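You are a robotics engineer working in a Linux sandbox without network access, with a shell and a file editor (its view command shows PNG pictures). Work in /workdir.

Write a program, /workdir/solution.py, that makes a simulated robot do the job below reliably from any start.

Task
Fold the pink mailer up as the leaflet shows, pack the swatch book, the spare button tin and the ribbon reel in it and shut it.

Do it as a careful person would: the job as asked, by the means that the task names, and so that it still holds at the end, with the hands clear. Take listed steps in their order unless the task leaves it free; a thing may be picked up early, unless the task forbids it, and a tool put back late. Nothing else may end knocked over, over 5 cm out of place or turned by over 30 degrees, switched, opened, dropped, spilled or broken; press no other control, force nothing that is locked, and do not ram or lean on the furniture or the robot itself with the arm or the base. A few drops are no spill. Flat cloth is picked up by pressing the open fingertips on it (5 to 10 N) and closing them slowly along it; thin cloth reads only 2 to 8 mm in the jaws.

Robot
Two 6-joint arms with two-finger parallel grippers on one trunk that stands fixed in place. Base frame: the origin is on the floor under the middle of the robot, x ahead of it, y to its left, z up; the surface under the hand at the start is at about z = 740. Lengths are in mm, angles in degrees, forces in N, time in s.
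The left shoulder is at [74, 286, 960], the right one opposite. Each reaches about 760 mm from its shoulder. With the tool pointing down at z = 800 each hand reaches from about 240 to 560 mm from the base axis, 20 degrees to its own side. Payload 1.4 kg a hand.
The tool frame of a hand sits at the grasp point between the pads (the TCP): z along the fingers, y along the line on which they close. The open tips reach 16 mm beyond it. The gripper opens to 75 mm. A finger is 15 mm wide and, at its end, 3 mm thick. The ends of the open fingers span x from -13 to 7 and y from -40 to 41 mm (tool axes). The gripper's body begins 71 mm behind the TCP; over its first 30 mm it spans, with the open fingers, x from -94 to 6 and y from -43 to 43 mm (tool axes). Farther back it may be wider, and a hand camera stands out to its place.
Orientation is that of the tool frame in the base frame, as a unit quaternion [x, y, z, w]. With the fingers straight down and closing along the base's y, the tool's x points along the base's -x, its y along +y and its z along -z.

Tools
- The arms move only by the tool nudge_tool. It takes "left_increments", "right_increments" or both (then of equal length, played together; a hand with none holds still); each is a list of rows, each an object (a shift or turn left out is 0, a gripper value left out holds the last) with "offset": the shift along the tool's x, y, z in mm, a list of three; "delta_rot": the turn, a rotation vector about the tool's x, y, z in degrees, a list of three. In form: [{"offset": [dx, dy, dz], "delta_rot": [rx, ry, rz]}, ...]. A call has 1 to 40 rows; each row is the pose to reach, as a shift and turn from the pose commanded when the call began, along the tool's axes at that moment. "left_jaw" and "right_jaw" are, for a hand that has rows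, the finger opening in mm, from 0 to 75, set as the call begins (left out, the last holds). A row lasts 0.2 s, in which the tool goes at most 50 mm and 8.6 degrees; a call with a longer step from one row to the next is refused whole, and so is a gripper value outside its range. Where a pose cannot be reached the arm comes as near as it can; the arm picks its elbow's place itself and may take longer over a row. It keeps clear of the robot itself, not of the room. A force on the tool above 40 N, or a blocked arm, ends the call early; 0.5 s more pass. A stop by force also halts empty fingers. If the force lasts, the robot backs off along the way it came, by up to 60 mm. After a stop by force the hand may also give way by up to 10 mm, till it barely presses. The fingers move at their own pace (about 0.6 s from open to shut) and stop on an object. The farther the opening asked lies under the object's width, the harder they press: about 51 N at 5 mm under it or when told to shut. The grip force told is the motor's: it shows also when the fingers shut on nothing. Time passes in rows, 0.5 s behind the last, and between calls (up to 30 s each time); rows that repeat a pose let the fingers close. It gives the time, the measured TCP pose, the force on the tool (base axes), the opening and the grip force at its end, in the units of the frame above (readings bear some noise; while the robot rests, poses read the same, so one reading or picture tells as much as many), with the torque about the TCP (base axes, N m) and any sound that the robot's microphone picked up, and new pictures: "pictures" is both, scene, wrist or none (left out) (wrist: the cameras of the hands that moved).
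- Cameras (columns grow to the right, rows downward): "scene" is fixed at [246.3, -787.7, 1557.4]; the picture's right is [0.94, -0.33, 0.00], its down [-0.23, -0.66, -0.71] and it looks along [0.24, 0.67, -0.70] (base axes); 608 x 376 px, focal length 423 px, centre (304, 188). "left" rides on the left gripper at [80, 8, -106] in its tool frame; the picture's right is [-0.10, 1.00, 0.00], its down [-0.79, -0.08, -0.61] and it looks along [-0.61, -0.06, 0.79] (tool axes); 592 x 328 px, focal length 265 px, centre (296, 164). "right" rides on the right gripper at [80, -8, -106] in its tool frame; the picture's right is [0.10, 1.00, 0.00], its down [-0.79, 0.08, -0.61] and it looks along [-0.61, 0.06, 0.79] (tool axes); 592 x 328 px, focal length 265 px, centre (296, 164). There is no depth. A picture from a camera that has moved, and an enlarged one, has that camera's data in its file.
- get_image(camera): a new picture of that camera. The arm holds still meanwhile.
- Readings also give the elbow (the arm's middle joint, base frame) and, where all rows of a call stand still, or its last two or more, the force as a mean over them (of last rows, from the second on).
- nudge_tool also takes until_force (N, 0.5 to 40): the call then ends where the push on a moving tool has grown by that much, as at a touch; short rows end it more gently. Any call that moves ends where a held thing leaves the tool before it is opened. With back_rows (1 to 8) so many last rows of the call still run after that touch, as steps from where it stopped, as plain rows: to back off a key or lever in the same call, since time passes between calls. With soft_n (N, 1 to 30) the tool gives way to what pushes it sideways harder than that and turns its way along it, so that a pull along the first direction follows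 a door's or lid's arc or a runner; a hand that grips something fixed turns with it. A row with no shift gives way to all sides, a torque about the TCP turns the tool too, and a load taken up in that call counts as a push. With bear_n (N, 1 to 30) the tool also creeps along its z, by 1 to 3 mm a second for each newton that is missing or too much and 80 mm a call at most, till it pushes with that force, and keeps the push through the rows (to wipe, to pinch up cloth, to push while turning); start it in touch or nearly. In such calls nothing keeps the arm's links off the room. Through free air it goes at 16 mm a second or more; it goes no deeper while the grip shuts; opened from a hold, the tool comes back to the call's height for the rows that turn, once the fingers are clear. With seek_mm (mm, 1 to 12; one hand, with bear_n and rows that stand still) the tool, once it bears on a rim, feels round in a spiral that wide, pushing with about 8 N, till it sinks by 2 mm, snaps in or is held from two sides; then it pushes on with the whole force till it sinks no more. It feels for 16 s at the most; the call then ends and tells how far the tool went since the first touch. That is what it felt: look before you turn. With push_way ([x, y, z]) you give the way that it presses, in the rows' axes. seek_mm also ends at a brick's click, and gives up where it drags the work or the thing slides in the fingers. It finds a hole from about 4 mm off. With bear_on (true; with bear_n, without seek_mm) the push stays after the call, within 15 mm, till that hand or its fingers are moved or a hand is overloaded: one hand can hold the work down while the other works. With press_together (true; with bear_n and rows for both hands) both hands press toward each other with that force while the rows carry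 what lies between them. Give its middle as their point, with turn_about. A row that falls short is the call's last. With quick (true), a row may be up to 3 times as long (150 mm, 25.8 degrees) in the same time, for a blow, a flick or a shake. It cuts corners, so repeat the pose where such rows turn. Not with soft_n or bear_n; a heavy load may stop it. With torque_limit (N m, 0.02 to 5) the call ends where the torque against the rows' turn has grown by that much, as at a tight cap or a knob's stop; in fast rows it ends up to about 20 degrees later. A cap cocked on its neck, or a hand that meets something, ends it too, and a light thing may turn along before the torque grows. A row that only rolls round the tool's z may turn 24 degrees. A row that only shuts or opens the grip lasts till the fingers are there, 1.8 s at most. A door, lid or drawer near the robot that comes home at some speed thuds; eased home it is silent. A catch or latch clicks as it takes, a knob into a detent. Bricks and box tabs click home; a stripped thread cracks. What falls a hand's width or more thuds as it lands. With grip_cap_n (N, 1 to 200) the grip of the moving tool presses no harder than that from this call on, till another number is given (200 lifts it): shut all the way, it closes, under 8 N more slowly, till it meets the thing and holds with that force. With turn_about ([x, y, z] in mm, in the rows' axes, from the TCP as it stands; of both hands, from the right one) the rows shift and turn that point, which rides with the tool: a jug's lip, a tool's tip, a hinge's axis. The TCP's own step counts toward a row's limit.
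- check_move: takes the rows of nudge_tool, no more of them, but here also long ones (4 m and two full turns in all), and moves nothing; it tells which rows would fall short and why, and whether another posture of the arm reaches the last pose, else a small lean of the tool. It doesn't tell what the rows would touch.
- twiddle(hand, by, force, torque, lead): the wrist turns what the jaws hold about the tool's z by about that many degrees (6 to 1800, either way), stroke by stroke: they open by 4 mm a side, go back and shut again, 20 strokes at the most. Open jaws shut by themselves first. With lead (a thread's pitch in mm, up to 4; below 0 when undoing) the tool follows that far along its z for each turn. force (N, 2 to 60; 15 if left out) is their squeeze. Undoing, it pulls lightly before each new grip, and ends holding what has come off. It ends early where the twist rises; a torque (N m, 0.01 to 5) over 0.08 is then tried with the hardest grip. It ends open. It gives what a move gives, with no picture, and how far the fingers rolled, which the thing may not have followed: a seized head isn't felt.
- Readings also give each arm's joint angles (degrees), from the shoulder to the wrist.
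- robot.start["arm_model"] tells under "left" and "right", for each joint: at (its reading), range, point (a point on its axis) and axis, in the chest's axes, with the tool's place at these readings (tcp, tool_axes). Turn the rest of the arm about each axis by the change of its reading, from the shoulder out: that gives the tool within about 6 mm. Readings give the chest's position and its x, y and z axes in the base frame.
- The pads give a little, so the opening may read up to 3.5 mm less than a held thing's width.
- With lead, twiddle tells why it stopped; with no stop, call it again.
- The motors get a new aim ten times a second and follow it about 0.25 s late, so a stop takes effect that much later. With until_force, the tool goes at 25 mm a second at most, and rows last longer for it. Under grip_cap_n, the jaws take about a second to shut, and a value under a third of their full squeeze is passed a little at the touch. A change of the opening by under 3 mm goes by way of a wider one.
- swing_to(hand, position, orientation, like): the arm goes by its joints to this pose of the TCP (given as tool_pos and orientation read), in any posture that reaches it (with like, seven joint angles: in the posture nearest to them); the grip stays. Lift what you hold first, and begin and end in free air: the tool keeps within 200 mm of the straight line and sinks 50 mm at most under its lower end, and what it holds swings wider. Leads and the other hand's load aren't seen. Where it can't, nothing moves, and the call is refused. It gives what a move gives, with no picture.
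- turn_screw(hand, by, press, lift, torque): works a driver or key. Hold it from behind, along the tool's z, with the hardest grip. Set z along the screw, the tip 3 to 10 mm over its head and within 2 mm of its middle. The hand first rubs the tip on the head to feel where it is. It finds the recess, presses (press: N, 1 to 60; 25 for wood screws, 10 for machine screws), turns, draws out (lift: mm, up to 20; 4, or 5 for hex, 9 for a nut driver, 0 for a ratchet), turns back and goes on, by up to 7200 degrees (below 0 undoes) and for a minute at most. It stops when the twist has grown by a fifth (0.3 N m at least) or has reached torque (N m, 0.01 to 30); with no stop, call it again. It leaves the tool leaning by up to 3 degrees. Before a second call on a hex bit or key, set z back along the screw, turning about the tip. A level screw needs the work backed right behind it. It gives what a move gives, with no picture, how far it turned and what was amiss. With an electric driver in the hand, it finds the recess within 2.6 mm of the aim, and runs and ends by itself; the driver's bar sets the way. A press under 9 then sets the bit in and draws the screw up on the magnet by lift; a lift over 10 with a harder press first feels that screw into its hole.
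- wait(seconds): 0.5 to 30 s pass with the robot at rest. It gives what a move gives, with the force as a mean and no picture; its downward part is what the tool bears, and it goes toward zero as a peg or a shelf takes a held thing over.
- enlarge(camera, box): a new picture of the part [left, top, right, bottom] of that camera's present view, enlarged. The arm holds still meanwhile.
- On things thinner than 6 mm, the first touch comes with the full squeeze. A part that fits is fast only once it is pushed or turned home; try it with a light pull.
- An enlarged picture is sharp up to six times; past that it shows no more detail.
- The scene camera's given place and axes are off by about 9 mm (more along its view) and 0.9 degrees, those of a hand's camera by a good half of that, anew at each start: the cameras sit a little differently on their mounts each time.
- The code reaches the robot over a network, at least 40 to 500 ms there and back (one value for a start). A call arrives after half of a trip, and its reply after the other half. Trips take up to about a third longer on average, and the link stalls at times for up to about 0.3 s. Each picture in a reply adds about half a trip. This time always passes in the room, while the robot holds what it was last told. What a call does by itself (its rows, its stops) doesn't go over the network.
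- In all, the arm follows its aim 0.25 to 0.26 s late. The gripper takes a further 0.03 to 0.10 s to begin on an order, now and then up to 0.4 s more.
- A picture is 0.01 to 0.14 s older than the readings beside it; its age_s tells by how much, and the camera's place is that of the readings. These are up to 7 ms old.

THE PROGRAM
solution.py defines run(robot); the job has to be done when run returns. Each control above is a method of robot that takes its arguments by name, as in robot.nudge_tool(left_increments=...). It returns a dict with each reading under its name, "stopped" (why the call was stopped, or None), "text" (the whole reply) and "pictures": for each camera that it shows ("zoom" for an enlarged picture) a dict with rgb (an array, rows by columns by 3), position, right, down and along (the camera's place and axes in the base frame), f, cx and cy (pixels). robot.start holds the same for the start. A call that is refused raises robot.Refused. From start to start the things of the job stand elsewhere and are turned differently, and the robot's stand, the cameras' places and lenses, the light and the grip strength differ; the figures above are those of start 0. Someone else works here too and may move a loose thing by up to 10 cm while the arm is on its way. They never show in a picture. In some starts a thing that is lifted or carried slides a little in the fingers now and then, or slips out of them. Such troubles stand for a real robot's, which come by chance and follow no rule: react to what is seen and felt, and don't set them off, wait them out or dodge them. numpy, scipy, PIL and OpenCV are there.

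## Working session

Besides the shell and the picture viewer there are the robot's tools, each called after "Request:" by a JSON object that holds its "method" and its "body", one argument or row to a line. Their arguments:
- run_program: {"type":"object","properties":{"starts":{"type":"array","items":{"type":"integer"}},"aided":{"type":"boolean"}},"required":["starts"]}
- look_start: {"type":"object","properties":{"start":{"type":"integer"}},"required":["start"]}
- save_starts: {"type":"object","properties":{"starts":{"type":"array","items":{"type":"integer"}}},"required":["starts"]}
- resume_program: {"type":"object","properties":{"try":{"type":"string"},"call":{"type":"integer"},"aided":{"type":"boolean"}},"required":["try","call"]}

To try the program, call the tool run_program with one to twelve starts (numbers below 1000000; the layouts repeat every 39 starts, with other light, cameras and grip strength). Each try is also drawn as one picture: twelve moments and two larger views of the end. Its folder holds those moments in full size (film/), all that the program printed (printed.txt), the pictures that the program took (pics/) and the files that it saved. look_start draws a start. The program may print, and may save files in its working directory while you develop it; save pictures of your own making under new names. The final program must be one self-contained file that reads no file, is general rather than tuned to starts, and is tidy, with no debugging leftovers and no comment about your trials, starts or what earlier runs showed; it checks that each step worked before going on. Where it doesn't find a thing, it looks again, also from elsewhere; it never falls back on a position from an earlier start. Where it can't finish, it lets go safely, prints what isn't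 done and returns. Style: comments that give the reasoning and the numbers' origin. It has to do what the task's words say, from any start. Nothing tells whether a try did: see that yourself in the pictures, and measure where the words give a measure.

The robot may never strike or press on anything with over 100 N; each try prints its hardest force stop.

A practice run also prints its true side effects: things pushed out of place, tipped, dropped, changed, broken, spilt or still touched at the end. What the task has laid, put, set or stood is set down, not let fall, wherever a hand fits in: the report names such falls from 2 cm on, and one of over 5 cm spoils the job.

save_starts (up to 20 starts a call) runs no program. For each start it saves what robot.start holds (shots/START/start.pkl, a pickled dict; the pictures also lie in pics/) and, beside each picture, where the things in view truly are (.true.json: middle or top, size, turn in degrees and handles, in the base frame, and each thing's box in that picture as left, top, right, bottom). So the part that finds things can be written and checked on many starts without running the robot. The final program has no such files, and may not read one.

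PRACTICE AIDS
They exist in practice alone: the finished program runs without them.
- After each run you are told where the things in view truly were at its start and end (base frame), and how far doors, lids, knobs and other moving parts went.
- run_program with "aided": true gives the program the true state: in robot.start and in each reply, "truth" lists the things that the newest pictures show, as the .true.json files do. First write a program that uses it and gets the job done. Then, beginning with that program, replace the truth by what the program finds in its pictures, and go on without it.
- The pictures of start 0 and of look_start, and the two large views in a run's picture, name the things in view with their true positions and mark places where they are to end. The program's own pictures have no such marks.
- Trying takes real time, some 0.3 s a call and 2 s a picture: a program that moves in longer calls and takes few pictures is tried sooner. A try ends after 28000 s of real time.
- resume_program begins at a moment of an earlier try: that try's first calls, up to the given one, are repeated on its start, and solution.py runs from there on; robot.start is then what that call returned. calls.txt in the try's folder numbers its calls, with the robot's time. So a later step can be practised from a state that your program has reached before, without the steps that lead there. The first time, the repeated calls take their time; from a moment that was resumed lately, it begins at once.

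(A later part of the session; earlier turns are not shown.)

```bash
cd /workdir; cat src/a_geom.py src/b_arm.py
```

```text
import math
import re

import cv2
import numpy as np
from scipy.spatial.transform import Rotation

# ---------------------------------------------------------------- geometry helpers

EX, EY, EZ = np.eye(3)


def rot(vector):
    """Rotation matrix of a rotation vector in degrees."""
    return cv2.Rodrigues(np.radians(np.asarray(vector, float)))[0]


def rotvec(matrix):
    return np.degrees(Rotation.from_matrix(matrix[:3, :3]).as_rotvec())


def pose(matrix=None, origin=(0, 0, 0)):
    out = np.eye(4)
    if matrix is not None:
        out[:3, :3] = matrix
    out[:3, 3] = origin
    return out


def inverse(frame):
    return pose(frame[:3, :3].T, -frame[:3, :3].T @ frame[:3, 3])


def apply(frame, points):
    return np.asarray(points, float) @ frame[:3, :3].T + frame[:3, 3]


def shifted(frame, shift):
    return pose(frame[:3, :3], frame[:3, 3] + shift)


def turn_about(point, vector):
    matrix = rot(vector)
    return pose(matrix, point - matrix @ point)


def unit(vector):
    vector = np.asarray(vector, float)
    return vector / np.linalg.norm(vector, axis=-1, keepdims=True)


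def wrap(angle):
    return (angle + 180) % 360 - 180


def sind(angle):
    return math.sin(math.radians(angle))


def cosd(angle):
    return math.cos(math.radians(angle))


def between(first, second, share):
    step = rotvec(first[:3, :3].T @ second[:3, :3])
    return pose(first[:3, :3] @ rot(share * step), first[:3, 3] + share * (second[:3, 3] - first[:3, 3]))


def distance(first, second):
    """How far two poses lie apart: (mm, degrees)."""
    return (np.linalg.norm(first[:3, 3] - second[:3, 3]),
            np.linalg.norm(rotvec(first[:3, :3].T @ second[:3, :3])))


class Trouble(Exception):
    """A step did not work and cannot be mended."""


# ---------------------------------------------------------------- arm model

# Link lengths and joint ranges are those of robot.start["arm_model"].
SIDES = {"left": 1, "right": -1}
JOINT_RANGE = np.array([[-148, 173], [-88, 118], [22, 175], [-88, 88], [2, 178], [-118, 118.]])
UPPER_ARM, FOREARM, FOREARM_RISE, WRIST, HAND, HAND_OFFSET = 264, 245, 60, 74, 166.3, 44
TOOL_AT_ZERO = np.array([[0, 0, 1.], [0, 1, 0], [-1, 0, 0]])
DOWN = np.diag([-1., 1, -1])
TIP = 16                                    # the fingertips reach this far beyond the TCP
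# Degrees by which friction keeps each joint behind its aim, and the joints' stiffness in N mm a degree.
FRICTION_LAG = np.array([0.25, 0.6, 0.55, 0.35, 0.42, 0.42])
STIFFNESS = np.radians([80e3, 80e3, 80e3, 10e3, 10e3, 10e3])
# One sigma of what is unknown of an arm: joint zeros (deg), camera mount (deg, mm), sag (deg a N m),
# play under gravity (deg), link lengths (mm), stand (deg, mm), play behind the last motion (deg).
ARM_SIGMA = np.r_[0.7, 0.8, 1.2, 4, 2, 4, [0.5] * 3, [3.5] * 3, 0.07, 0.2, 0.5, 0.8, 0.06, 0.1, 0.15, 0.15,
                  [2] * 3, 0.4, 0.6, 0.2, 12, 6, 3, [0.06] * 6]
PLAY = np.array([0.15, 0.05, 0.02, 0.05, 0.1, 0.1])
# The stand that carries the arms, with the margin that the robot keeps from it (found with check_move).
STAND_X, STAND_Z = 160, 860
OWN_ARM = 80                                # the camera stays this far from the middle of its own shoulder and upper arm
# Balls (tool x, y, z, radius) that cover the camera, the gripper's body and the wrist.
HAND_BALLS = np.array([[87, 0, -115, 24], [-75, 30, -80, 20], [-75, -30, -80, 20], [-15, 30, -80, 20],
                       [-15, -30, -80, 20], [-44, 0, -115, 38], [-44, 0, -166, 48]])


def chain(side, q, stretch=(0, 0, 0)):
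    """Tool pose, and a point on and the direction of each joint's axis."""
    foot = np.array([60, 300. * side, 960])
    turned = rot([0, 0, -side * q[0]])
    shoulder = foot + 20 * turned[:, 0]
    across = turned[:, 1]
    elbow = shoulder + turned @ rot([0, q[1], 0]) @ [0, 0, UPPER_ARM + stretch[0]]
    wrist = elbow + turned @ rot([0, q[1] + q[2] - 90, 0]) @ [FOREARM + stretch[1], 0, FOREARM_RISE]
    pitched = turned @ rot([0, q[1] + q[2] + q[3] - 90, 0])
    knuckle = wrist + (WRIST + stretch[2]) * pitched[:, 0]
    hand = pitched @ rot([0, 0, side * (q[4] - 90)]) @ rot([-side * q[5], 0, 0])
    tool = pose(hand @ TOOL_AT_ZERO, knuckle + hand @ [HAND, 0, -HAND_OFFSET])
    return (tool, np.array([foot, shoulder, elbow, wrist, knuckle, knuckle]),
            np.array([-side * EZ, across, across, across, side * pitched[:, 2], -side * hand[:, 0]]))


def joints_for(side, tool):
    """Joint angles for a tool pose (elbow up), and the room left to the nearest limit (below 0: out of reach)."""
    knuckle = tool[:3, 3] - HAND * tool[:3, 2] - HAND_OFFSET * tool[:3, 0] - [60, 300 * side, 960]
    azimuth = math.atan2(knuckle[1], knuckle[0])
    hand = rot([0, 0, -math.degrees(azimuth)]) @ tool[:3, :3] @ TOOL_AT_ZERO.T
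    yaw = math.asin(max(-1, min(1, hand[1, 0])))
    pitch = (math.atan2(-hand[2, 0], hand[0, 0]) + math.pi / 2) % (2 * math.pi) - math.pi / 2
    roll = math.atan2(-hand[1, 2], hand[1, 1])
    out = math.hypot(knuckle[0], knuckle[1]) - 20 - WRIST * math.cos(pitch)
    up = knuckle[2] + WRIST * math.sin(pitch)
    reach, lower = math.hypot(out, up), math.hypot(FOREARM, FOREARM_RISE)
    bend = math.acos(max(-1, min(1, (reach ** 2 - UPPER_ARM ** 2 - lower ** 2) / (2 * UPPER_ARM * lower))))
    shoulder = math.atan2(out, up) - math.atan2(lower * math.sin(bend), UPPER_ARM + lower * math.cos(bend))
    elbow = bend + math.atan2(FOREARM_RISE, FOREARM)
    q = np.degrees([-side * azimuth, shoulder, elbow, pitch - shoulder - elbow + math.pi / 2,
                    math.pi / 2 + side * yaw, -side * roll])
    room = min((q - JOINT_RANGE[:, 0]).min(), (JOINT_RANGE[:, 1] - q).min())
    return q, room - max(0, reach - UPPER_ARM - lower)


def gravity_torque(side, q):
    """Rough torque of the links' weight on each joint in N m; only its course with the posture matters."""
    tool, at, axes = chain(side, q)
    centres = np.array([(at[1] + at[2]) / 2, (at[2] + at[3]) / 2, (at[3] + at[4]) / 2,
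                        at[4] + 20 * tool[:3, 2], at[4] + 80 * tool[:3, 2]])
    weights = 9.81e-3 * np.array([1.5, 1.0, 0.45, 0.4, 0.7])
    levers = np.array([weights[j - 1:] @ (centres[j - 1:] - at[j]) for j in range(1, 5)])
    return axes[1:5, 1] * levers[:, 0] - axes[1:5, 0] * levers[:, 1]


def true_pose(side, q, errors, way=0, load=None):
    """Where the tool really is at the motor angles q, if the arm has these errors (see ARM_SIGMA)."""
    load = gravity_torque(side, q) if load is None else load
    real = q + errors[:6] + (errors[29:35] - PLAY) * way
    real[1:5] += errors[12:16] * load + errors[16:20] * np.tanh(load / 0.15)
    stand = shifted(turn_about(np.array([60, 300. * side, 960]), errors[23:26]), errors[26:29])
    return stand @ chain(side, real, errors[20:23])[0]


def camera_mount(side, errors):
    """The hand camera (x right, y down, z along) in the tool frame: the stated mount plus its error."""
    along = unit([-0.609, -0.060 * side, 0.791])
    right = unit([-0.098 * side, 0.995, 0])
    stated = pose(np.c_[right, np.cross(along, right), along], [79.6, 7.8 * side, -106])
    return stated @ pose(rot(errors[6:9]), errors[9:12])


def hand_pose(tip, yaw=0, lean=(0, 0), finger=(0, 0)):
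    """Tool pose that has the point `finger` (tool x, y) of the fingers' end at `tip`.

    At yaw 0 the camera is on the -x side; lean is the way (x, y) and the angle by which the wrist leans over.
    """
    axes = rot([-lean[1], lean[0], 0]) @ rot([0, 0, yaw]) @ DOWN
    return pose(axes, np.asarray(tip, float) - axes @ [finger[0], finger[1], TIP])


class Arm:
    """One arm: what it was told, what it reads, and the errors that turn readings into true poses."""

    def __init__(self, name, reading):
        self.name, self.side = name, SIDES[name]
        self.errors = np.zeros(len(ARM_SIGMA))
        self.read(reading)
        self.aim = self.q.copy()            # the joint angles of the commanded pose
        self.goal = self.q.copy()           # the same without the lead that makes up for friction
        self.way = np.zeros(6)              # the way each joint went last
        self.push = np.zeros(3)             # the force with which the fingertips are meant to push
        self.jaw = self.opening

    def read(self, reading):
        stated = pose(Rotation.from_quat(reading[self.name + "_orientation"]).as_matrix(),
                      reading[self.name + "_tool_pos"])
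        self.q = joints_for(self.side, stated)[0]
        self.opening = reading[self.name + "_opening"]
        self.joints = list(reading[self.name + "_joint angles"])

    def pose_at(self, q):
        return true_pose(self.side, q, self.errors)

    @property
    def pose(self):
        return true_pose(self.side, self.q, self.errors, self.way)

    @property
    def tip(self):
        return apply(self.pose, [0, 0, TIP])

    @property
    def target(self):
        return self.pose_at(self.goal - self.give(self.goal - self.give(self.goal, self.push), self.push))

    def solve(self, tool):
        """Motor angles that truly bring the tool to this pose, and their room."""
        stated = tool
        for _ in range(3):
            stated = stated @ inverse(self.pose_at(joints_for(self.side, stated)[0])) @ tool
        return joints_for(self.side, stated)

    def room(self, tool, push=(0, 0, 0)):
        """How much room a pose leaves: degrees to the joints' ends, or half the mm to the robot's own body."""
        q, room = self.solve(tool)
        q = q + self.give(q, push)
        stated, at, _ = chain(self.side, q)
        room = min(room, (q - JOINT_RANGE[:, 0]).min(), (JOINT_RANGE[:, 1] - q).min())
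        for frame in (tool, stated):
            balls = np.r_[apply(frame, HAND_BALLS[:, :3]), [at[3]]]
            gaps = np.hypot(np.maximum(balls[:, 0] - STAND_X, 0), np.maximum(balls[:, 2] - STAND_Z, 0))
            room = min(room, (gaps - np.r_[HAND_BALLS[:, 3], 45]).min() / 2)
        own = np.linspace([at[0] - 80 * EZ, at[1]], [at[0], at[2]], 6).reshape(-1, 3)
        return min(room, (np.linalg.norm(own - apply(stated, HAND_BALLS[0, :3]), axis=1).min() - OWN_ARM) / 2)

    def give(self, q, force):
        """By how many degrees the soft joints give when the fingertips push with this force."""
        tool, at, axes = chain(self.side, q)
        return np.cross(axes, apply(tool, [0, 0, TIP]) - at) @ force / STIFFNESS

    def force_for(self, shift):
        """The force under which the fingertips give by this shift."""
        tool, at, axes = chain(self.side, self.q)
        levers = np.cross(axes, apply(tool, [0, 0, TIP]) - at)
        return np.linalg.solve(np.radians(levers.T / STIFFNESS) @ levers, shift)

    def force(self):
        """The force with which the fingertips push, from how far the joints stand off their aim."""
        tool, at, axes = chain(self.side, self.q)
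        levers = np.radians(np.cross(axes, apply(tool, [0, 0, TIP]) - at))
        scale = np.radians(1) * STIFFNESS
        return np.linalg.lstsq(levers / (scale * FRICTION_LAG)[:, None], (self.goal - self.q) / FRICTION_LAG,
                               rcond=None)[0]
```

```bash
cd /workdir; cat src/c_motion.py src/d_blank.py
```

```text
# ---------------------------------------------------------------- moving

class Robot:
    """Both arms, moved along paths of true poses."""

    def __init__(self, robot):
        self.robot = robot
        self.arms = {name: Arm(name, robot.start) for name in SIDES}
        self.left, self.right = self.arms["left"], self.arms["right"]
        self.sounds = []
        self.box, self.angles = None, {}    # the mailer's frame and its hinges' angles, as far as they are known

    def call(self, tool, **arguments):
        reply = getattr(self.robot, tool)(**arguments)
        if "left_tool_pos" in reply:
            for arm in self.arms.values():
                arm.read(reply)
        self.sounds += [str(value) for key, value in reply.items() if key == "heard"]
        return reply

    def line(self, arm, stations, step=25, turn=6, push=(0, 0, 0)):
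        """Joint angles for rows along straight lines through these poses, while the push grows to `push`.

        A station is a pose, or a pose with a push of its own.
        """
        rows, last = [], arm.target
        for station in stations:
            goal, force = station if isinstance(station, tuple) else (station, push)
            force = np.asarray(force, float)
            far, angle = distance(last, goal)
            q = arm.solve(goal)[0]
            far += distance(chain(arm.side, q + arm.give(q, force - arm.push))[0], chain(arm.side, q)[0])[0]
            count = max(1, math.ceil(max(far / step, angle / turn) - 1e-3))
            for share in np.arange(1, count + 1) / count:
                q, room = arm.solve(between(last, goal, share))
                if room < 1:
                    raise Trouble(f"the {arm.name} hand cannot reach {np.round(goal[:3, 3])}")
                rows.append(q + arm.give(q, arm.push + share * (force - arm.push)))
            last, arm.push = goal, force
        return rows

    def lead(self, rows):
        """For each arm rows of (goal, aim, way): the aim is ahead of the goal by each joint's friction lag."""
        led, parts = {}, 1
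        for arm, path in rows.items():
            states = [(arm.goal, arm.aim, arm.way)]
            for q in path:
                way = np.clip(states[-1][2] + (q - states[-1][0]) / 0.15, -1, 1)
                states.append((q, q + FRICTION_LAG * way, way))
            tools = [chain(arm.side, aim)[0] for _, aim, _ in states]
            # A row may go 50 mm and 8.6 degrees; longer ones are split.
            parts = np.maximum(parts, np.ceil((np.array(list(map(distance, tools, tools[1:]))) / [47, 8.2]).max(1)))
            led[arm] = np.array(states)
        return {arm: [row for k, count in enumerate(parts) for row in np.linspace(*states[k:k + 2], int(count) + 1)[1:]]
                for arm, states in led.items()}

    def play(self, rows, jaws=None, rest=0, **options):
        """Send rows of joint angles, {arm: rows}."""
        jaws = jaws or {}
        rows = {**{arm: [arm.goal] for arm in jaws}, **rows}
        count = max(map(len, rows.values())) + rest
        rows = self.lead({arm: path + path[-1:] * (count - len(path)) for arm, path in rows.items()})
        resumed = 0
        while any(rows.values()):
            arguments = dict(options)
            for arm, path in rows.items():
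                back, steps = inverse(chain(arm.side, arm.aim)[0]), []
                for arm.goal, arm.aim, arm.way in path[:40]:
                    step = back @ chain(arm.side, arm.aim)[0]
                    steps.append({"offset": step[:3, 3].tolist(), "delta_rot": rotvec(step).tolist()})
                arguments[arm.name + "_increments"] = steps
                if arm in jaws:
                    arm.jaw = arguments[arm.name + "_jaw"] = float(jaws[arm])
            reply = self.call("nudge_tool", **arguments)
            stop = reply["stopped"] or next((key for key in reply if "out of reach" in key), None)
            if not stop:
                rows = {arm: path[40:] for arm, path in rows.items()}
                continue
            row = re.search(r"row (\d+)", stop)
            done = int(row.group(1)) - 1 if row else 0
            rows = {arm: [goal for goal, _, _ in rows[arm][min(done, len(rows[arm]) - 1):]] if arm in rows
                    else [arm.goal] for arm in self.arms.values()}
            for arm in rows:
                self.take_stock(arm)
            resumed += 1
            if "held thing left" not in stop or resumed > 4:
                for arm in rows:
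                    arm.push = np.zeros(3)
                raise Trouble("a move ended early: " + stop)
            # Card that snaps away from the fingers reads as a lost hold: go on, the caller checks what it holds.
            count = max(map(len, rows.values()))
            rows = self.lead({arm: list(np.linspace(arm.q, path[0], 5)[1:]) + path + path[-1:] * (count - len(path))
                              for arm, path in rows.items()})

    def take_stock(self, arm):
        """A stop changes the commanded poses of both arms by an unknown amount. An absolute order makes it known."""
        arm.aim, arm.goal, arm.way = arm.q.copy(), arm.q.copy(), np.zeros(6)
        tool = chain(arm.side, arm.aim)[0]
        self.call("swing_to", hand=arm.name, position=tool[:3, 3].tolist(), like=arm.joints,
                  orientation=Rotation.from_matrix(tool[:3, :3]).as_quat().tolist())

    def move(self, arm, *stations, step=25, turn=6, jaw=None, rest=0, push=(0, 0, 0), **options):
        self.play({arm: self.line(arm, stations, step, turn, push)}, None if jaw is None else {arm: jaw}, rest, **options)

    def grip(self, arm, jaw, **options):
        self.play({}, {arm: jaw}, rest=3, **options)

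    def swing(self, arm, goal, **options):
        q, room = arm.solve(goal)
        if room < 1:
            raise Trouble(f"the {arm.name} hand cannot reach {np.round(goal[:3, 3])}")
        far = distance(arm.target, goal)
        count = int(max(np.abs(q - arm.goal).max() / 4.5, far[0] / 30, far[1] / 6)) + 1
        self.play({arm: [arm.goal + (q - arm.goal) * (k + 1) / count for k in range(count)]}, **options)

    def press_on(self, arm, goal, limit, slack=1.5, tries=3):
        """Push harder, up to `limit` N, until the soft arm has really brought the fingertips to this pose."""
        for _ in range(tries):
            short = apply(goal, [0, 0, TIP]) - arm.tip
            if np.linalg.norm(short) < slack:
                return True
            push = arm.push + arm.force_for(short)
            self.move(arm, goal, step=5, push=push * min(1, limit / np.linalg.norm(push)))
        return np.linalg.norm(apply(goal, [0, 0, TIP]) - arm.tip) < slack

    def rise(self, arm, height):
        """Straight up, or as near to that as the arm reaches, till the fingertips are this high over the table."""
        target = arm.target
        up = max(0, TABLE + height - apply(target, [0, 0, TIP])[2])
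        home = unit(([60, 300 * arm.side, 0] - target[:3, 3]) * [1, 1, 0])
        goals = [shifted(target, up * (EZ + slope * home)) for slope in (0, 0.2, 0.5, 1)]
        self.move(arm, next((goal for goal in goals if arm.room(goal) > 2), goals[-1]))

    def park(self, arm):
        self.swing(arm, hand_pose([330, 400 * arm.side, 930], -35 * arm.side))


# ---------------------------------------------------------------- the mailer

# The mailer's frame: origin in the middle of the floor's card, x to the right wall, y to the lid, z up.
# All measures are those of the die-cut blank, in mm.
TABLE = 740
CARD = 2.8
HALF_X, HALF_Y, HEIGHT = 93.2, 56.5, 73


class Panel:
    def __init__(self, parent, pivot, axis, outline):
        self.parent = parent
        self.pivot, self.axis = np.array([*pivot, 0.]), np.array([*axis, 0.])
        self.outline = np.array(outline, float)     # counter-clockwise, as it lies in the flat blank


def make_panels():
    def mirrored(half):
        return half + [(-x, y) for x, y in half[::-1]]

    panels = {
        "floor": Panel(None, (0, 0), (0, 0), mirrored([(93.2, -56.5), (93.2, 56.5)])),
        "front": Panel("floor", (0, -56.5), (-1, 0),
                       mirrored([(0.1, -118.3), (7.8, -121.5), (11, -129.3), (90.7, -129.3), (90.7, -56.5)])),
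        "back": Panel("floor", (0, 56.5), (1, 0), mirrored([(90.6, 56.5), (90.6, 129.6)])),
        "lid": Panel("back", (0, 129.6), (1, 0), mirrored([(83, 129.6), (83, 239.2)])),
        "tuck": Panel("lid", (0, 239.2), (1, 0), mirrored(
            [(77.7, 239.2), (77.7, 283.5), (76, 291.8), (71.3, 299), (64.2, 303.9), (55.8, 305.6)])),
    }
    ear = [(90, 59.8), (138.9, 59.8), (142.9, 63.8), (142.9, 111.5), (117.5, 125.7), (90, 127.4)]
    for end, sign in (("R", 1), ("L", -1)):
        for name, parent, outline in (
                ("back ear", "back", ear),
                ("front ear", "front", [(x, -y) for x, y in ear[::-1]]),
                ("outer", "floor", [(93.2, -56.3), (98.2, -57.9), (166.4, -57.9), (166.4, 57.9), (98.2, 57.9),
                                    (93.2, 56.3)]),
                ("top", "outer " + end, [(166.4, -53.9), (173.2, -53.9), (173.2, 53.9), (166.4, 53.9)]),
                ("inner", "top " + end, [(173.2, -53.9), (245, -50.6), (245, 50.6), (173.2, 53.9)]),
                ("wing", "lid", [(82, 132.2), (92.3, 133.6), (103.4, 137.6), (115.9, 145.4), (132.5, 161.1),
                                 (146.4, 178.5), (146.4, 210), (82, 232.8)])):
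            panels[f"{name} {end}"] = Panel(parent, (sign * outline[0][0], 0), (0, -sign),
                                            [(sign * x, y) for x, y in outline][::sign])
    return panels


PANELS = make_panels()
HINGES = [name for name in PANELS if name != "floor"]


def panel_frames(angles):
    """For each panel the map from its place in the flat blank to its place when folded by these angles."""
    frames = {"floor": np.eye(4)}
    for name in HINGES:
        panel = PANELS[name]
        frames[name] = frames[panel.parent] @ turn_about(panel.pivot, panel.axis * angles.get(name, 0))
    return frames


def box_pose(x, y, yaw):
    return pose(rot([0, 0, yaw]), [x, y, TABLE + CARD / 2])
```

```bash
cd /workdir; cat src/e1_vision.py src/e2_calibrate.py
```

```text
# ---------------------------------------------------------------- pictures

CELL = 4                                    # mm of the table in one cell of a view from above
GRID = np.stack(np.meshgrid(np.arange(100., 900, CELL), np.arange(-660., 720, CELL), TABLE, indexing="ij"), -1)[:, :, 0]


def pinkness(rgb):
    """About 0.11 on the card and 0 on wood or anything grey, in warm light as in cold."""
    return (rgb[..., 0] + rgb[..., 2] - 2 * rgb[..., 1]) / (rgb.sum(-1) + 30)


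def blueness(rgb):
    """About -0.14 on the wood and 0 on the card, also where the red channel is burnt out."""
    return (rgb[..., 2] - rgb[..., 1]) / (rgb[..., 2] + rgb[..., 1] + 20)


class View:
    """A picture, and the camera's pose by the present knowledge of the arm's errors."""

    def __init__(self, picture, arm=None):
        self.rgb = picture["rgb"].astype(np.float32)
        self.focal, self.centre = picture["f"], np.array([picture["cx"], picture["cy"]]) - 0.5
        self.camera = pose(np.c_[picture["right"], picture["down"], picture["along"]], picture["position"])
        self.arm, self.classes = arm, None
        self.open = np.ones(self.rgb.shape[:2], np.float32)         # 1 where the own hand is not in the way
        if arm:
            self.q, self.way = arm.q.copy(), arm.way.copy()
            self.update()
            self.mask_hand(arm.opening / 2)

    def update(self):
        self.hand = true_pose(self.arm.side, self.q, self.arm.errors, self.way)
        self.camera = self.hand @ camera_mount(self.arm.side, self.arm.errors)

    def mask_hand(self, half):
        """Each finger is a wedge that is 24 mm thick and 86 mm wide where it meets the gripper's body."""
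        hulls = [[(x, sign * (half + y), z) for z, back, thick in ((TIP + 4, -9, 7), (-68, -84, 30))
                  for x in (back, 10) for y in (-4, thick)] for sign in (1, -1)]
        hulls.append([(x, y, z) for x in (-94, 8) for y in (-50, 50) for z in (-62, -95)])
        for hull in hulls:
            corners = self.project(apply(self.hand, hull))
            cv2.fillConvexPoly(self.open, cv2.convexHull(np.round(corners).astype(np.int32)), 0)

    def project(self, points):
        local = apply(inverse(self.camera), points)
        return np.where(local[..., 2:] > 1, local[..., :2] / np.maximum(local[..., 2:], 1) * self.focal + self.centre, -99)

    def sample(self, image, points):
        """An image's values at a table of points in the room; 0 outside the picture."""
        return cv2.remap(image, self.project(points).astype(np.float32), None, cv2.INTER_LINEAR)

    def evidence(self):
        """For each pixel 1 on card, -1 on wood and 0 on anything else."""
        rgb = cv2.blur(self.rgb, (3, 3))
        pink, blue, lit = pinkness(rgb), blueness(rgb), rgb[..., 1] > 45
        card = lit & (pink < 0.24) & ((pink > 0.06) | (pink > 0.02) & (blue > -0.04) & (rgb[..., 1] > 190))
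        wood = lit & (pink < 0.045) & (blue < -0.07)
        return self.open * (card.astype(np.float32) - wood)


# ---------------------------------------------------------------- finding the mailer in pictures

def draw_blank(scale, size, yaw=0):
    """The flat blank with each panel's number (from 1), at `scale` mm a cell, its origin in the middle."""
    image = np.zeros((2 * size + 1, 2 * size + 1), np.uint8)
    for number, panel in enumerate(PANELS.values(), 1):
        corners = panel.outline @ rot([0, 0, yaw])[:2, :2].T / scale + size
        cv2.fillPoly(image, [np.round(corners[:, ::-1] * 16).astype(np.int32)], number, shift=4)
    return image


PANEL_MAP = draw_blank(0.5, 640)


def panel_at(points):
    cells = np.clip(np.round(points[..., :2] * 2) + 640, 0, 1280).astype(int)
    return PANEL_MAP[cells[..., 0], cells[..., 1]]


def make_rim(step=4):
    """Points on all panels' outlines: panel number, place, outward direction, and whether the card is cut there."""
    rim = []
    for number, panel in enumerate(PANELS.values(), 1):
        for start, end in zip(panel.outline, np.roll(panel.outline, -1, axis=0)):
            count = int(np.linalg.norm(end - start) / step)
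            way = unit(end - start)
            rim += [(number, *(start + (end - start) * (k + 0.5) / count), 0, way[1], -way[0], 0) for k in range(count)]
    rim = np.array(rim)
    return rim[:, 0].astype(int), rim[:, 1:4], rim[:, 4:], panel_at(rim[:, 1:4] + rim[:, 4:]) == 0


RIM_PANEL, RIM, RIM_OUT, RIM_CUT = make_rim()
OUTLINE = RIM[RIM_CUT & (panel_at(RIM + 7 * RIM_OUT) == 0)]


def carried_by(hinge):
    """Which points of the rim turn with this hinge."""
    def hangs_on(name):
        return name is not None and (name == hinge or hangs_on(PANELS[name].parent))

    return np.array([False] + [hangs_on(name) for name in PANELS])[RIM_PANEL]


CARRIED = {name: carried_by(name) for name in HINGES}


def match_blank(views, yaws=range(-180, 180, 5)):
    """Where the flat blank fits best into these views of the table, and the share of it that they bear out."""
    seen = np.array([view.sample(view.evidence(), GRID) for view in views])
    size, best = 90, (-1, None)
    evidence = np.pad(seen.sum(0) / np.maximum(np.abs(seen).sum(0), 1), size)
    for yaw in yaws:
        card = (draw_blank(CELL, size, yaw) > 0).astype(np.float32)
        pattern = 2 * card - cv2.dilate(card, np.ones((21, 21)))            # card inside, 40 mm of table round it
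        _, score, _, (column, row) = cv2.minMaxLoc(cv2.matchTemplate(evidence, pattern, cv2.TM_CCORR))
        if score / np.abs(pattern).sum() > best[0]:
            best = score / np.abs(pattern).sum(), box_pose(*GRID[row, column, :2], yaw)
    return best[1], best[0]


def card_depth(frames, eye, points):
    """How far along each line from the eye (0) through a point (1) the first card lies; inf if there is none."""
    depth = np.full(points.shape[:-1], np.inf)
    for number, frame in enumerate(frames, 1):
        start = (eye - frame[:3, 3]) @ frame[:3, :3]
        rays = (points - eye) @ frame[:3, :3]
        share = -start[2] / np.where(rays[..., 2] == 0, 1e-9, rays[..., 2])
        hit = (share > 0) & (share < depth) & (panel_at(start + share[..., None] * rays) == number)
        depth[hit] = share[hit]
    return depth


def placed_panels(box, angles):
    return np.array([box @ frame for frame in panel_frames(angles).values()])


def trace_edges(view, pink, frames, reach):
    """Look for the pink faces' edges within `reach` pixels of where the model has them.

    Gives the numbers of the rim's points that should show, their places, the direction of the search (scaled
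    to pixels a mm), by how many pixels the edge lies farther out, and whether there was one.
    """
    eye, own = view.camera[:3, 3], frames[RIM_PANEL - 1]
    points = np.einsum("nij,nj->ni", own[:, :3, :3], RIM) + own[:, :3, 3]
    outward, normal = np.einsum("nij,nj->ni", own[:, :3, :3], RIM_OUT), own[:, :3, 2]
    face = normal * np.sign(((eye - points) * normal).sum(1))[:, None] * CARD / 2
    points += face
    pixel = np.linalg.norm(points - eye, axis=1)[:, None] / view.focal
    across = unit(np.cross(np.cross(normal, outward), points - eye))
    across *= np.sign((across * outward).sum(1))[:, None]
    cut_width = -2 * (face * across).sum(1) / pixel[:, 0]
    before, inside, outside, lower = card_depth(
        frames, eye, np.array([points, points - 3 * pixel * across, points + 5 * pixel * across,
                               points - 2 * face + 0.5 * outward]))
    # An edge shows against the room, or against more card if the grey corrugation of the cut lies between.
    shows = (before > 0.99) & (inside < np.inf) & ((outside == np.inf) | RIM_CUT & (cut_width > 1.5) & (lower > 1))
    shows &= view.sample(view.open, points[:, None] + (pixel * across)[:, None] * [[-4], [4]]).min(1) > 0.99
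    index = np.flatnonzero(shows)
    if not len(index):
        return index, points[index], across[index], np.zeros(0), np.zeros(0, bool)
    steps = np.arange(-reach - 5, reach + 5.1, 0.5)
    line = points[index, None] + (pixel * across)[index, None] * steps[:, None]
    values, light = view.sample(pink, line), view.sample(view.rgb[..., 1] * view.open, line)
    fall = values[:, 8:-12] - values[:, 12:-8]
    # What is dark right behind an edge is a hand in front of the card; what is dark before it is not card.
    lit = (light[:, 20:] > 0.35 * light[:, 6:-14]) & (light[:, 6:-14] > 40) & (values[:, 5:-15] > 0.035)
    rating = fall * lit * (1 - 0.3 * np.abs(steps[10:-10]) / reach)
    best, rows = 1 + rating[:, 1:-1].argmax(1), np.arange(len(index))
    early, peak, late = (fall[rows, best + k] for k in (-1, 0, 1))
    offset = steps[10 + best] + np.clip((late - early) / np.maximum(2 * peak - early - late, 1e-6) / 4, -0.25, 0.25)
    return index, points[index], (across / pixel)[index], offset, rating[rows, best] > 0.025


class Fit:
    """The mailer's place, some of its hinges and the cameras' poses, drawn onto the edges in the pictures.

    `loose` is how well the place (mm, deg), the cameras (deg, mm) and each hinge (deg) are known before.
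    """

    def __init__(self, views, box, angles, loose, reaches):
        hinges = [name for name in loose if name in HINGES]
        sigma = np.r_[np.repeat(loose["box"], (2, 1)), [loose[name] for name in hinges],
                      np.tile(np.repeat(loose["camera"], 3), len(views))]
        first = 3 + len(hinges)
        pinks, stated = [pinkness(view.rgb) for view in views], [view.camera for view in views]
        x = np.zeros(len(sigma))
        self.box, self.angles = box, dict(angles)
        for reach in reaches:
            frames = placed_panels(self.box, self.angles)
            named = dict(zip(PANELS, frames))
            blocks, traced = [], []
            for k, (view, pink) in enumerate(zip(views, pinks)):
                index, points, across, offset, found = trace_edges(view, pink, frames, reach)

                def turning(centre):
                    return np.radians(np.cross(points - centre, across))

                block = np.zeros((len(index), len(sigma)))
                block[:, :3] = np.c_[across[:, :2], turning(self.box[:3, 3])[:, 2]]
                for column, name in enumerate(hinges, 3):
                    frame, panel = named[name], PANELS[name]
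                    block[:, column] = turning(apply(frame, panel.pivot)) @ frame[:3, :3] @ panel.axis * CARRIED[name][index]
                block[:, first + 6 * k:first + 6 * k + 6] = -np.c_[turning(view.camera[:3, 3]), across]
                blocks.append(block)
                traced.append((index, offset, found))
            slopes = np.concatenate(blocks) * sigma
            index, offset, found = map(np.concatenate, zip(*traced))
            step = np.zeros(len(sigma))
            for width in (reach / 2, reach / 4, reach / 6):
                # Neighbouring points share their errors, so each counts as if it were off by 1.5 pixels.
                weight = found / (1 + ((offset - slopes @ step) / max(width, 0.7)) ** 2) / 1.5 ** 2
                information = slopes.T @ (slopes * weight[:, None]) + np.eye(len(sigma))
                step = np.linalg.solve(information, slopes.T @ (weight * offset) - x / sigma)
            x += step * sigma
            self.box = pose(rot([0, 0, x[2]]) @ box[:3, :3], box[:3, 3] + [x[0], x[1], 0])
            self.angles.update({name: angles.get(name, 0) + turn for name, turn in zip(hinges, x[3:])})
            for view, camera, change in zip(views, stated, x[first:].reshape(-1, 6)):
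                view.camera = pose(rot(change[:3]) @ camera[:3, :3], camera[:3, 3] + change[3:])
        self.cameras = [view.camera for view in views]
        for view, camera in zip(views, stated):
            view.camera = camera
        self.covariance = np.linalg.inv(information) * np.outer(sigma, sigma)
        self.doubt = dict(zip(["x", "y", "yaw"] + hinges, np.sqrt(np.diag(self.covariance))))
        self.index, self.met = index, found & (np.abs(offset - slopes @ step) < 1.2)
        self.share = self.met.sum() / max(len(index), 1)


# ---------------------------------------------------------------- learning the arms' errors

FINGER_ENDS = np.array([[5.4, -38.8, 15.6], [5.4, 38.8, 15.6]])     # the open fingers' corners that the camera sees
NEAR = 500                                  # until the table has been seen, the hands stay this near to the robot
UNMODELLED = np.diag(np.repeat([0.08, 0.4], 3) ** 2)                # of a camera's pose, in deg and mm


def find_finger_end(view, guess):
    """The upper end of the dark finger near this pixel, if it stands against something light."""
    column, row = np.round(guess).astype(int) - 22
    light = cv2.resize(view.rgb[row:row + 48, column:column + 44].mean(-1), None, fx=6, fy=6,
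                       interpolation=cv2.INTER_CUBIC)
    if np.percentile(light[:36], 5) < 85:
        return None
    dark = light < (np.median(light[:60]) + np.percentile(light, 4)) / 2
    labels = cv2.connectedComponents(dark.astype(np.uint8))[1]
    if not labels[-1].any():
        return None
    finger = labels == np.bincount(labels[-1][labels[-1] > 0]).argmax()
    top = finger.any(1).argmax()
    end = np.flatnonzero(finger[min(top + 9, len(finger) - 1)])
    if top < 10 or len(end) > 60:
        return None
    return np.array([column + (end.mean() + 0.5) / 6, row + top / 6]) - 0.5


def least_squares(misfit, sigma, rounds=6):
    """Gauss-Newton on unknowns that lie round 0 with these sigmas. `misfit` gives rows; a row far off counts less."""
    x = np.zeros(len(sigma))
    for turn in range(rounds):
        rows = misfit(x)
        slopes = np.array([(misfit(x + step) - rows).ravel() * 1e3 for step in np.diag(sigma * 1e-3)]).T
        weight = np.repeat(1 / (1 + (rows ** 2).mean(1) / (4 + 1e4 * 0.05 ** turn)), rows.shape[1])
        x -= sigma * np.linalg.solve(slopes.T @ (slopes * weight[:, None]) + np.eye(len(x)),
                                     slopes.T @ (weight * rows.ravel()) + x / sigma)
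    return x


class Looker(Robot):
    def picture(self, arm):
        return View(self.call("get_image", camera=arm.name)["pictures"][arm.name], arm)

    def way_is_free(self, arm, tool):
        """Whether a swing to this pose stays near the robot and clear of it, and well above the table."""
        q, room = arm.solve(tool)
        if room < 8:
            return False
        for share in np.linspace(1, 0.1, 10):
            hand = arm.pose_at(arm.goal + share * (q - arm.goal))
            balls = apply(hand, np.r_[HAND_BALLS[:, :3], [[0, -40, TIP], [0, 40, TIP]]])
            radii = np.r_[HAND_BALLS[:, 3], 0, 0]
            if (arm.room(hand) < 4 or (balls[:, 2] - radii).min() < TABLE + 50
                    or (balls[:, 0] + radii - (balls[:, 2] - TABLE) / 4).max() > NEAR):
                return False
        return True

    def survey(self, arm):
        """Pictures of the hand's own side of the table. The hand ends parked."""
        views = []
        for x, y, z, yaw, lean in ((340, 230, 950, 35, 15), (370, 400, 940, -5, 20), (330, 400, 930, -35, 0)):
            self.swing(arm, hand_pose([x, y * arm.side, z], yaw * arm.side, (-lean, 0)), rest=2)
            views.append(self.picture(arm))
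        return views

    def tour(self, arm, count):
        """Pictures of the flat blank from postures like those of the work: low, and leaning to the hand's side."""
        chance, outline, views = np.random.default_rng(0), apply(self.box, OUTLINE), []
        for attempt in range(20000):
            lean = chance.normal((-8, 14 * arm.side), 22)
            tool = hand_pose(chance.uniform((250, -90, 800), (500, 250, 910)) * [1, arm.side, 1],
                             arm.side * chance.uniform(-120, 60), lean)
            local = apply(inverse(tool @ camera_mount(arm.side, arm.errors)), outline)
            across, down = local[:, :2].T / np.maximum(local[:, 2], 1)
            # The picture reaches to 1.1 and 0.6 of the focal length; the fingers cover much of its lower half.
            shown = (np.abs(across) < 1.05) & (down > -0.56) & (down < np.where(np.abs(across) < 0.27, 0.4, 0.03))
            if np.linalg.norm(lean) < 55 and shown.mean() > 0.45 - attempt / 1e5 and self.way_is_free(arm, tool):
                self.swing(arm, tool, rest=2)
                views.append(self.picture(arm))
                if len(views) == count:
                    break
        self.rise(arm, 150)
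        self.park(arm)
        return views

    def sight_blank(self, view):
        """The camera's pose against the flat blank, or None if the picture shows too little of it."""
        box, _ = match_blank([view], rotvec(self.box)[2] + np.arange(-12, 13, 4))
        fit = Fit([view], box, {}, {"box": (1e-3, 1e-3), "camera": (4, 25)}, (24, 16, 10, 6, 4, 3, 3))
        if fit.met.sum() < 120 or fit.share < 0.75:
            return None
        scale = np.linalg.cholesky(np.linalg.inv(fit.covariance[3:, 3:] + UNMODELLED)).T
        return view, gravity_torque(view.arm.side, view.q), fit, scale

    def adjust(self, sightings):
        """Fit both arms' errors and the blank's place to the sightings, and the cameras' mounts to the fingers."""
        count, rough, ends, known = len(ARM_SIGMA), self.box, {}, {}
        for arm in self.arms.values():
            views = [view for view, *_ in sightings if view.arm is arm]
            found = [[find_finger_end(view, end) for end in view.project(apply(view.hand, FINGER_ENDS))]
                     for view in views]
            found = [pair for pair in found if all(end is not None for end in pair)]
            if len(views) < 7 or not found:
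                raise Trouble(f"the {arm.name} camera did not see enough of the mailer to learn the arm's errors")
            ends[arm] = (np.median(found, axis=0) - views[0].centre) / views[0].focal, views[0].focal

        def unpack(x):
            box = shifted(rough @ pose(rot([0, 0, x[-1]])), [x[-3], x[-2], 0])
            return box, {self.left: x[:count], self.right: x[count:2 * count]}

        def rows_of(arm, errors, box):
            mount, rows = camera_mount(arm.side, errors), []
            for view, load, fit, scale in sightings:
                if view.arm is arm:
                    camera = fit.box @ inverse(box) @ true_pose(arm.side, view.q, errors, view.way, load) @ mount
                    seen = fit.cameras[0]
                    rows.append(scale @ np.r_[rotvec(seen[:3, :3] @ camera[:3, :3].T), seen[:3, 3] - camera[:3, 3]])
            local = apply(inverse(mount), FINGER_ENDS)
            # The fingers' ends are found to about 0.4 pixels.
            return rows + [np.r_[(local[:, :2] / local[:, 2:] - ends[arm][0]).ravel() * ends[arm][1] / 0.4, 0, 0]]

        def misfit(x):
            box, errors = unpack(x)
            keys = {arm: (arm, errors[arm].tobytes(), box.tobytes()) for arm in errors}
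            for arm, key in keys.items():
                if key not in known:
                    known[key] = rows_of(arm, errors[arm], box)
            return np.concatenate([known[key] for key in keys.values()])

        x = least_squares(misfit, np.r_[ARM_SIGMA, ARM_SIGMA, 30, 30, 5])
        self.box, errors = unpack(x)
        for arm in errors:
            arm.errors = errors[arm]
        self.misfit = misfit(x)
        if np.median(np.abs(self.misfit)) > 2:
            raise Trouble("the arms' errors could not be learnt")

    def calibrate(self):
        """Find the blank, then use it as the target from which the arms' errors are learnt."""
        start = self.robot.start["pictures"]
        views = [View(start[name], arm) for name, arm in self.arms.items()]
        for arm in self.arms.values():
            self.park(arm)
        for arm in self.arms.values():
            views += self.survey(arm)
        self.box, share = match_blank(views + [View(start["scene"])])
        if share < 0.5:
            self.box = box_pose(400, 0, -90)
            for arm in self.arms.values():
                views += self.tour(arm, 4)
            self.box, share = match_blank(views)
        if share < 0.5:
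            raise Trouble("the mailer was not found")
        for arm in self.arms.values():
            views += self.tour(arm, 12)
        self.views = views
        self.adjust([sighting for sighting in map(self.sight_blank, views) if sighting])
        for view in views:
            view.update()
        return views
```

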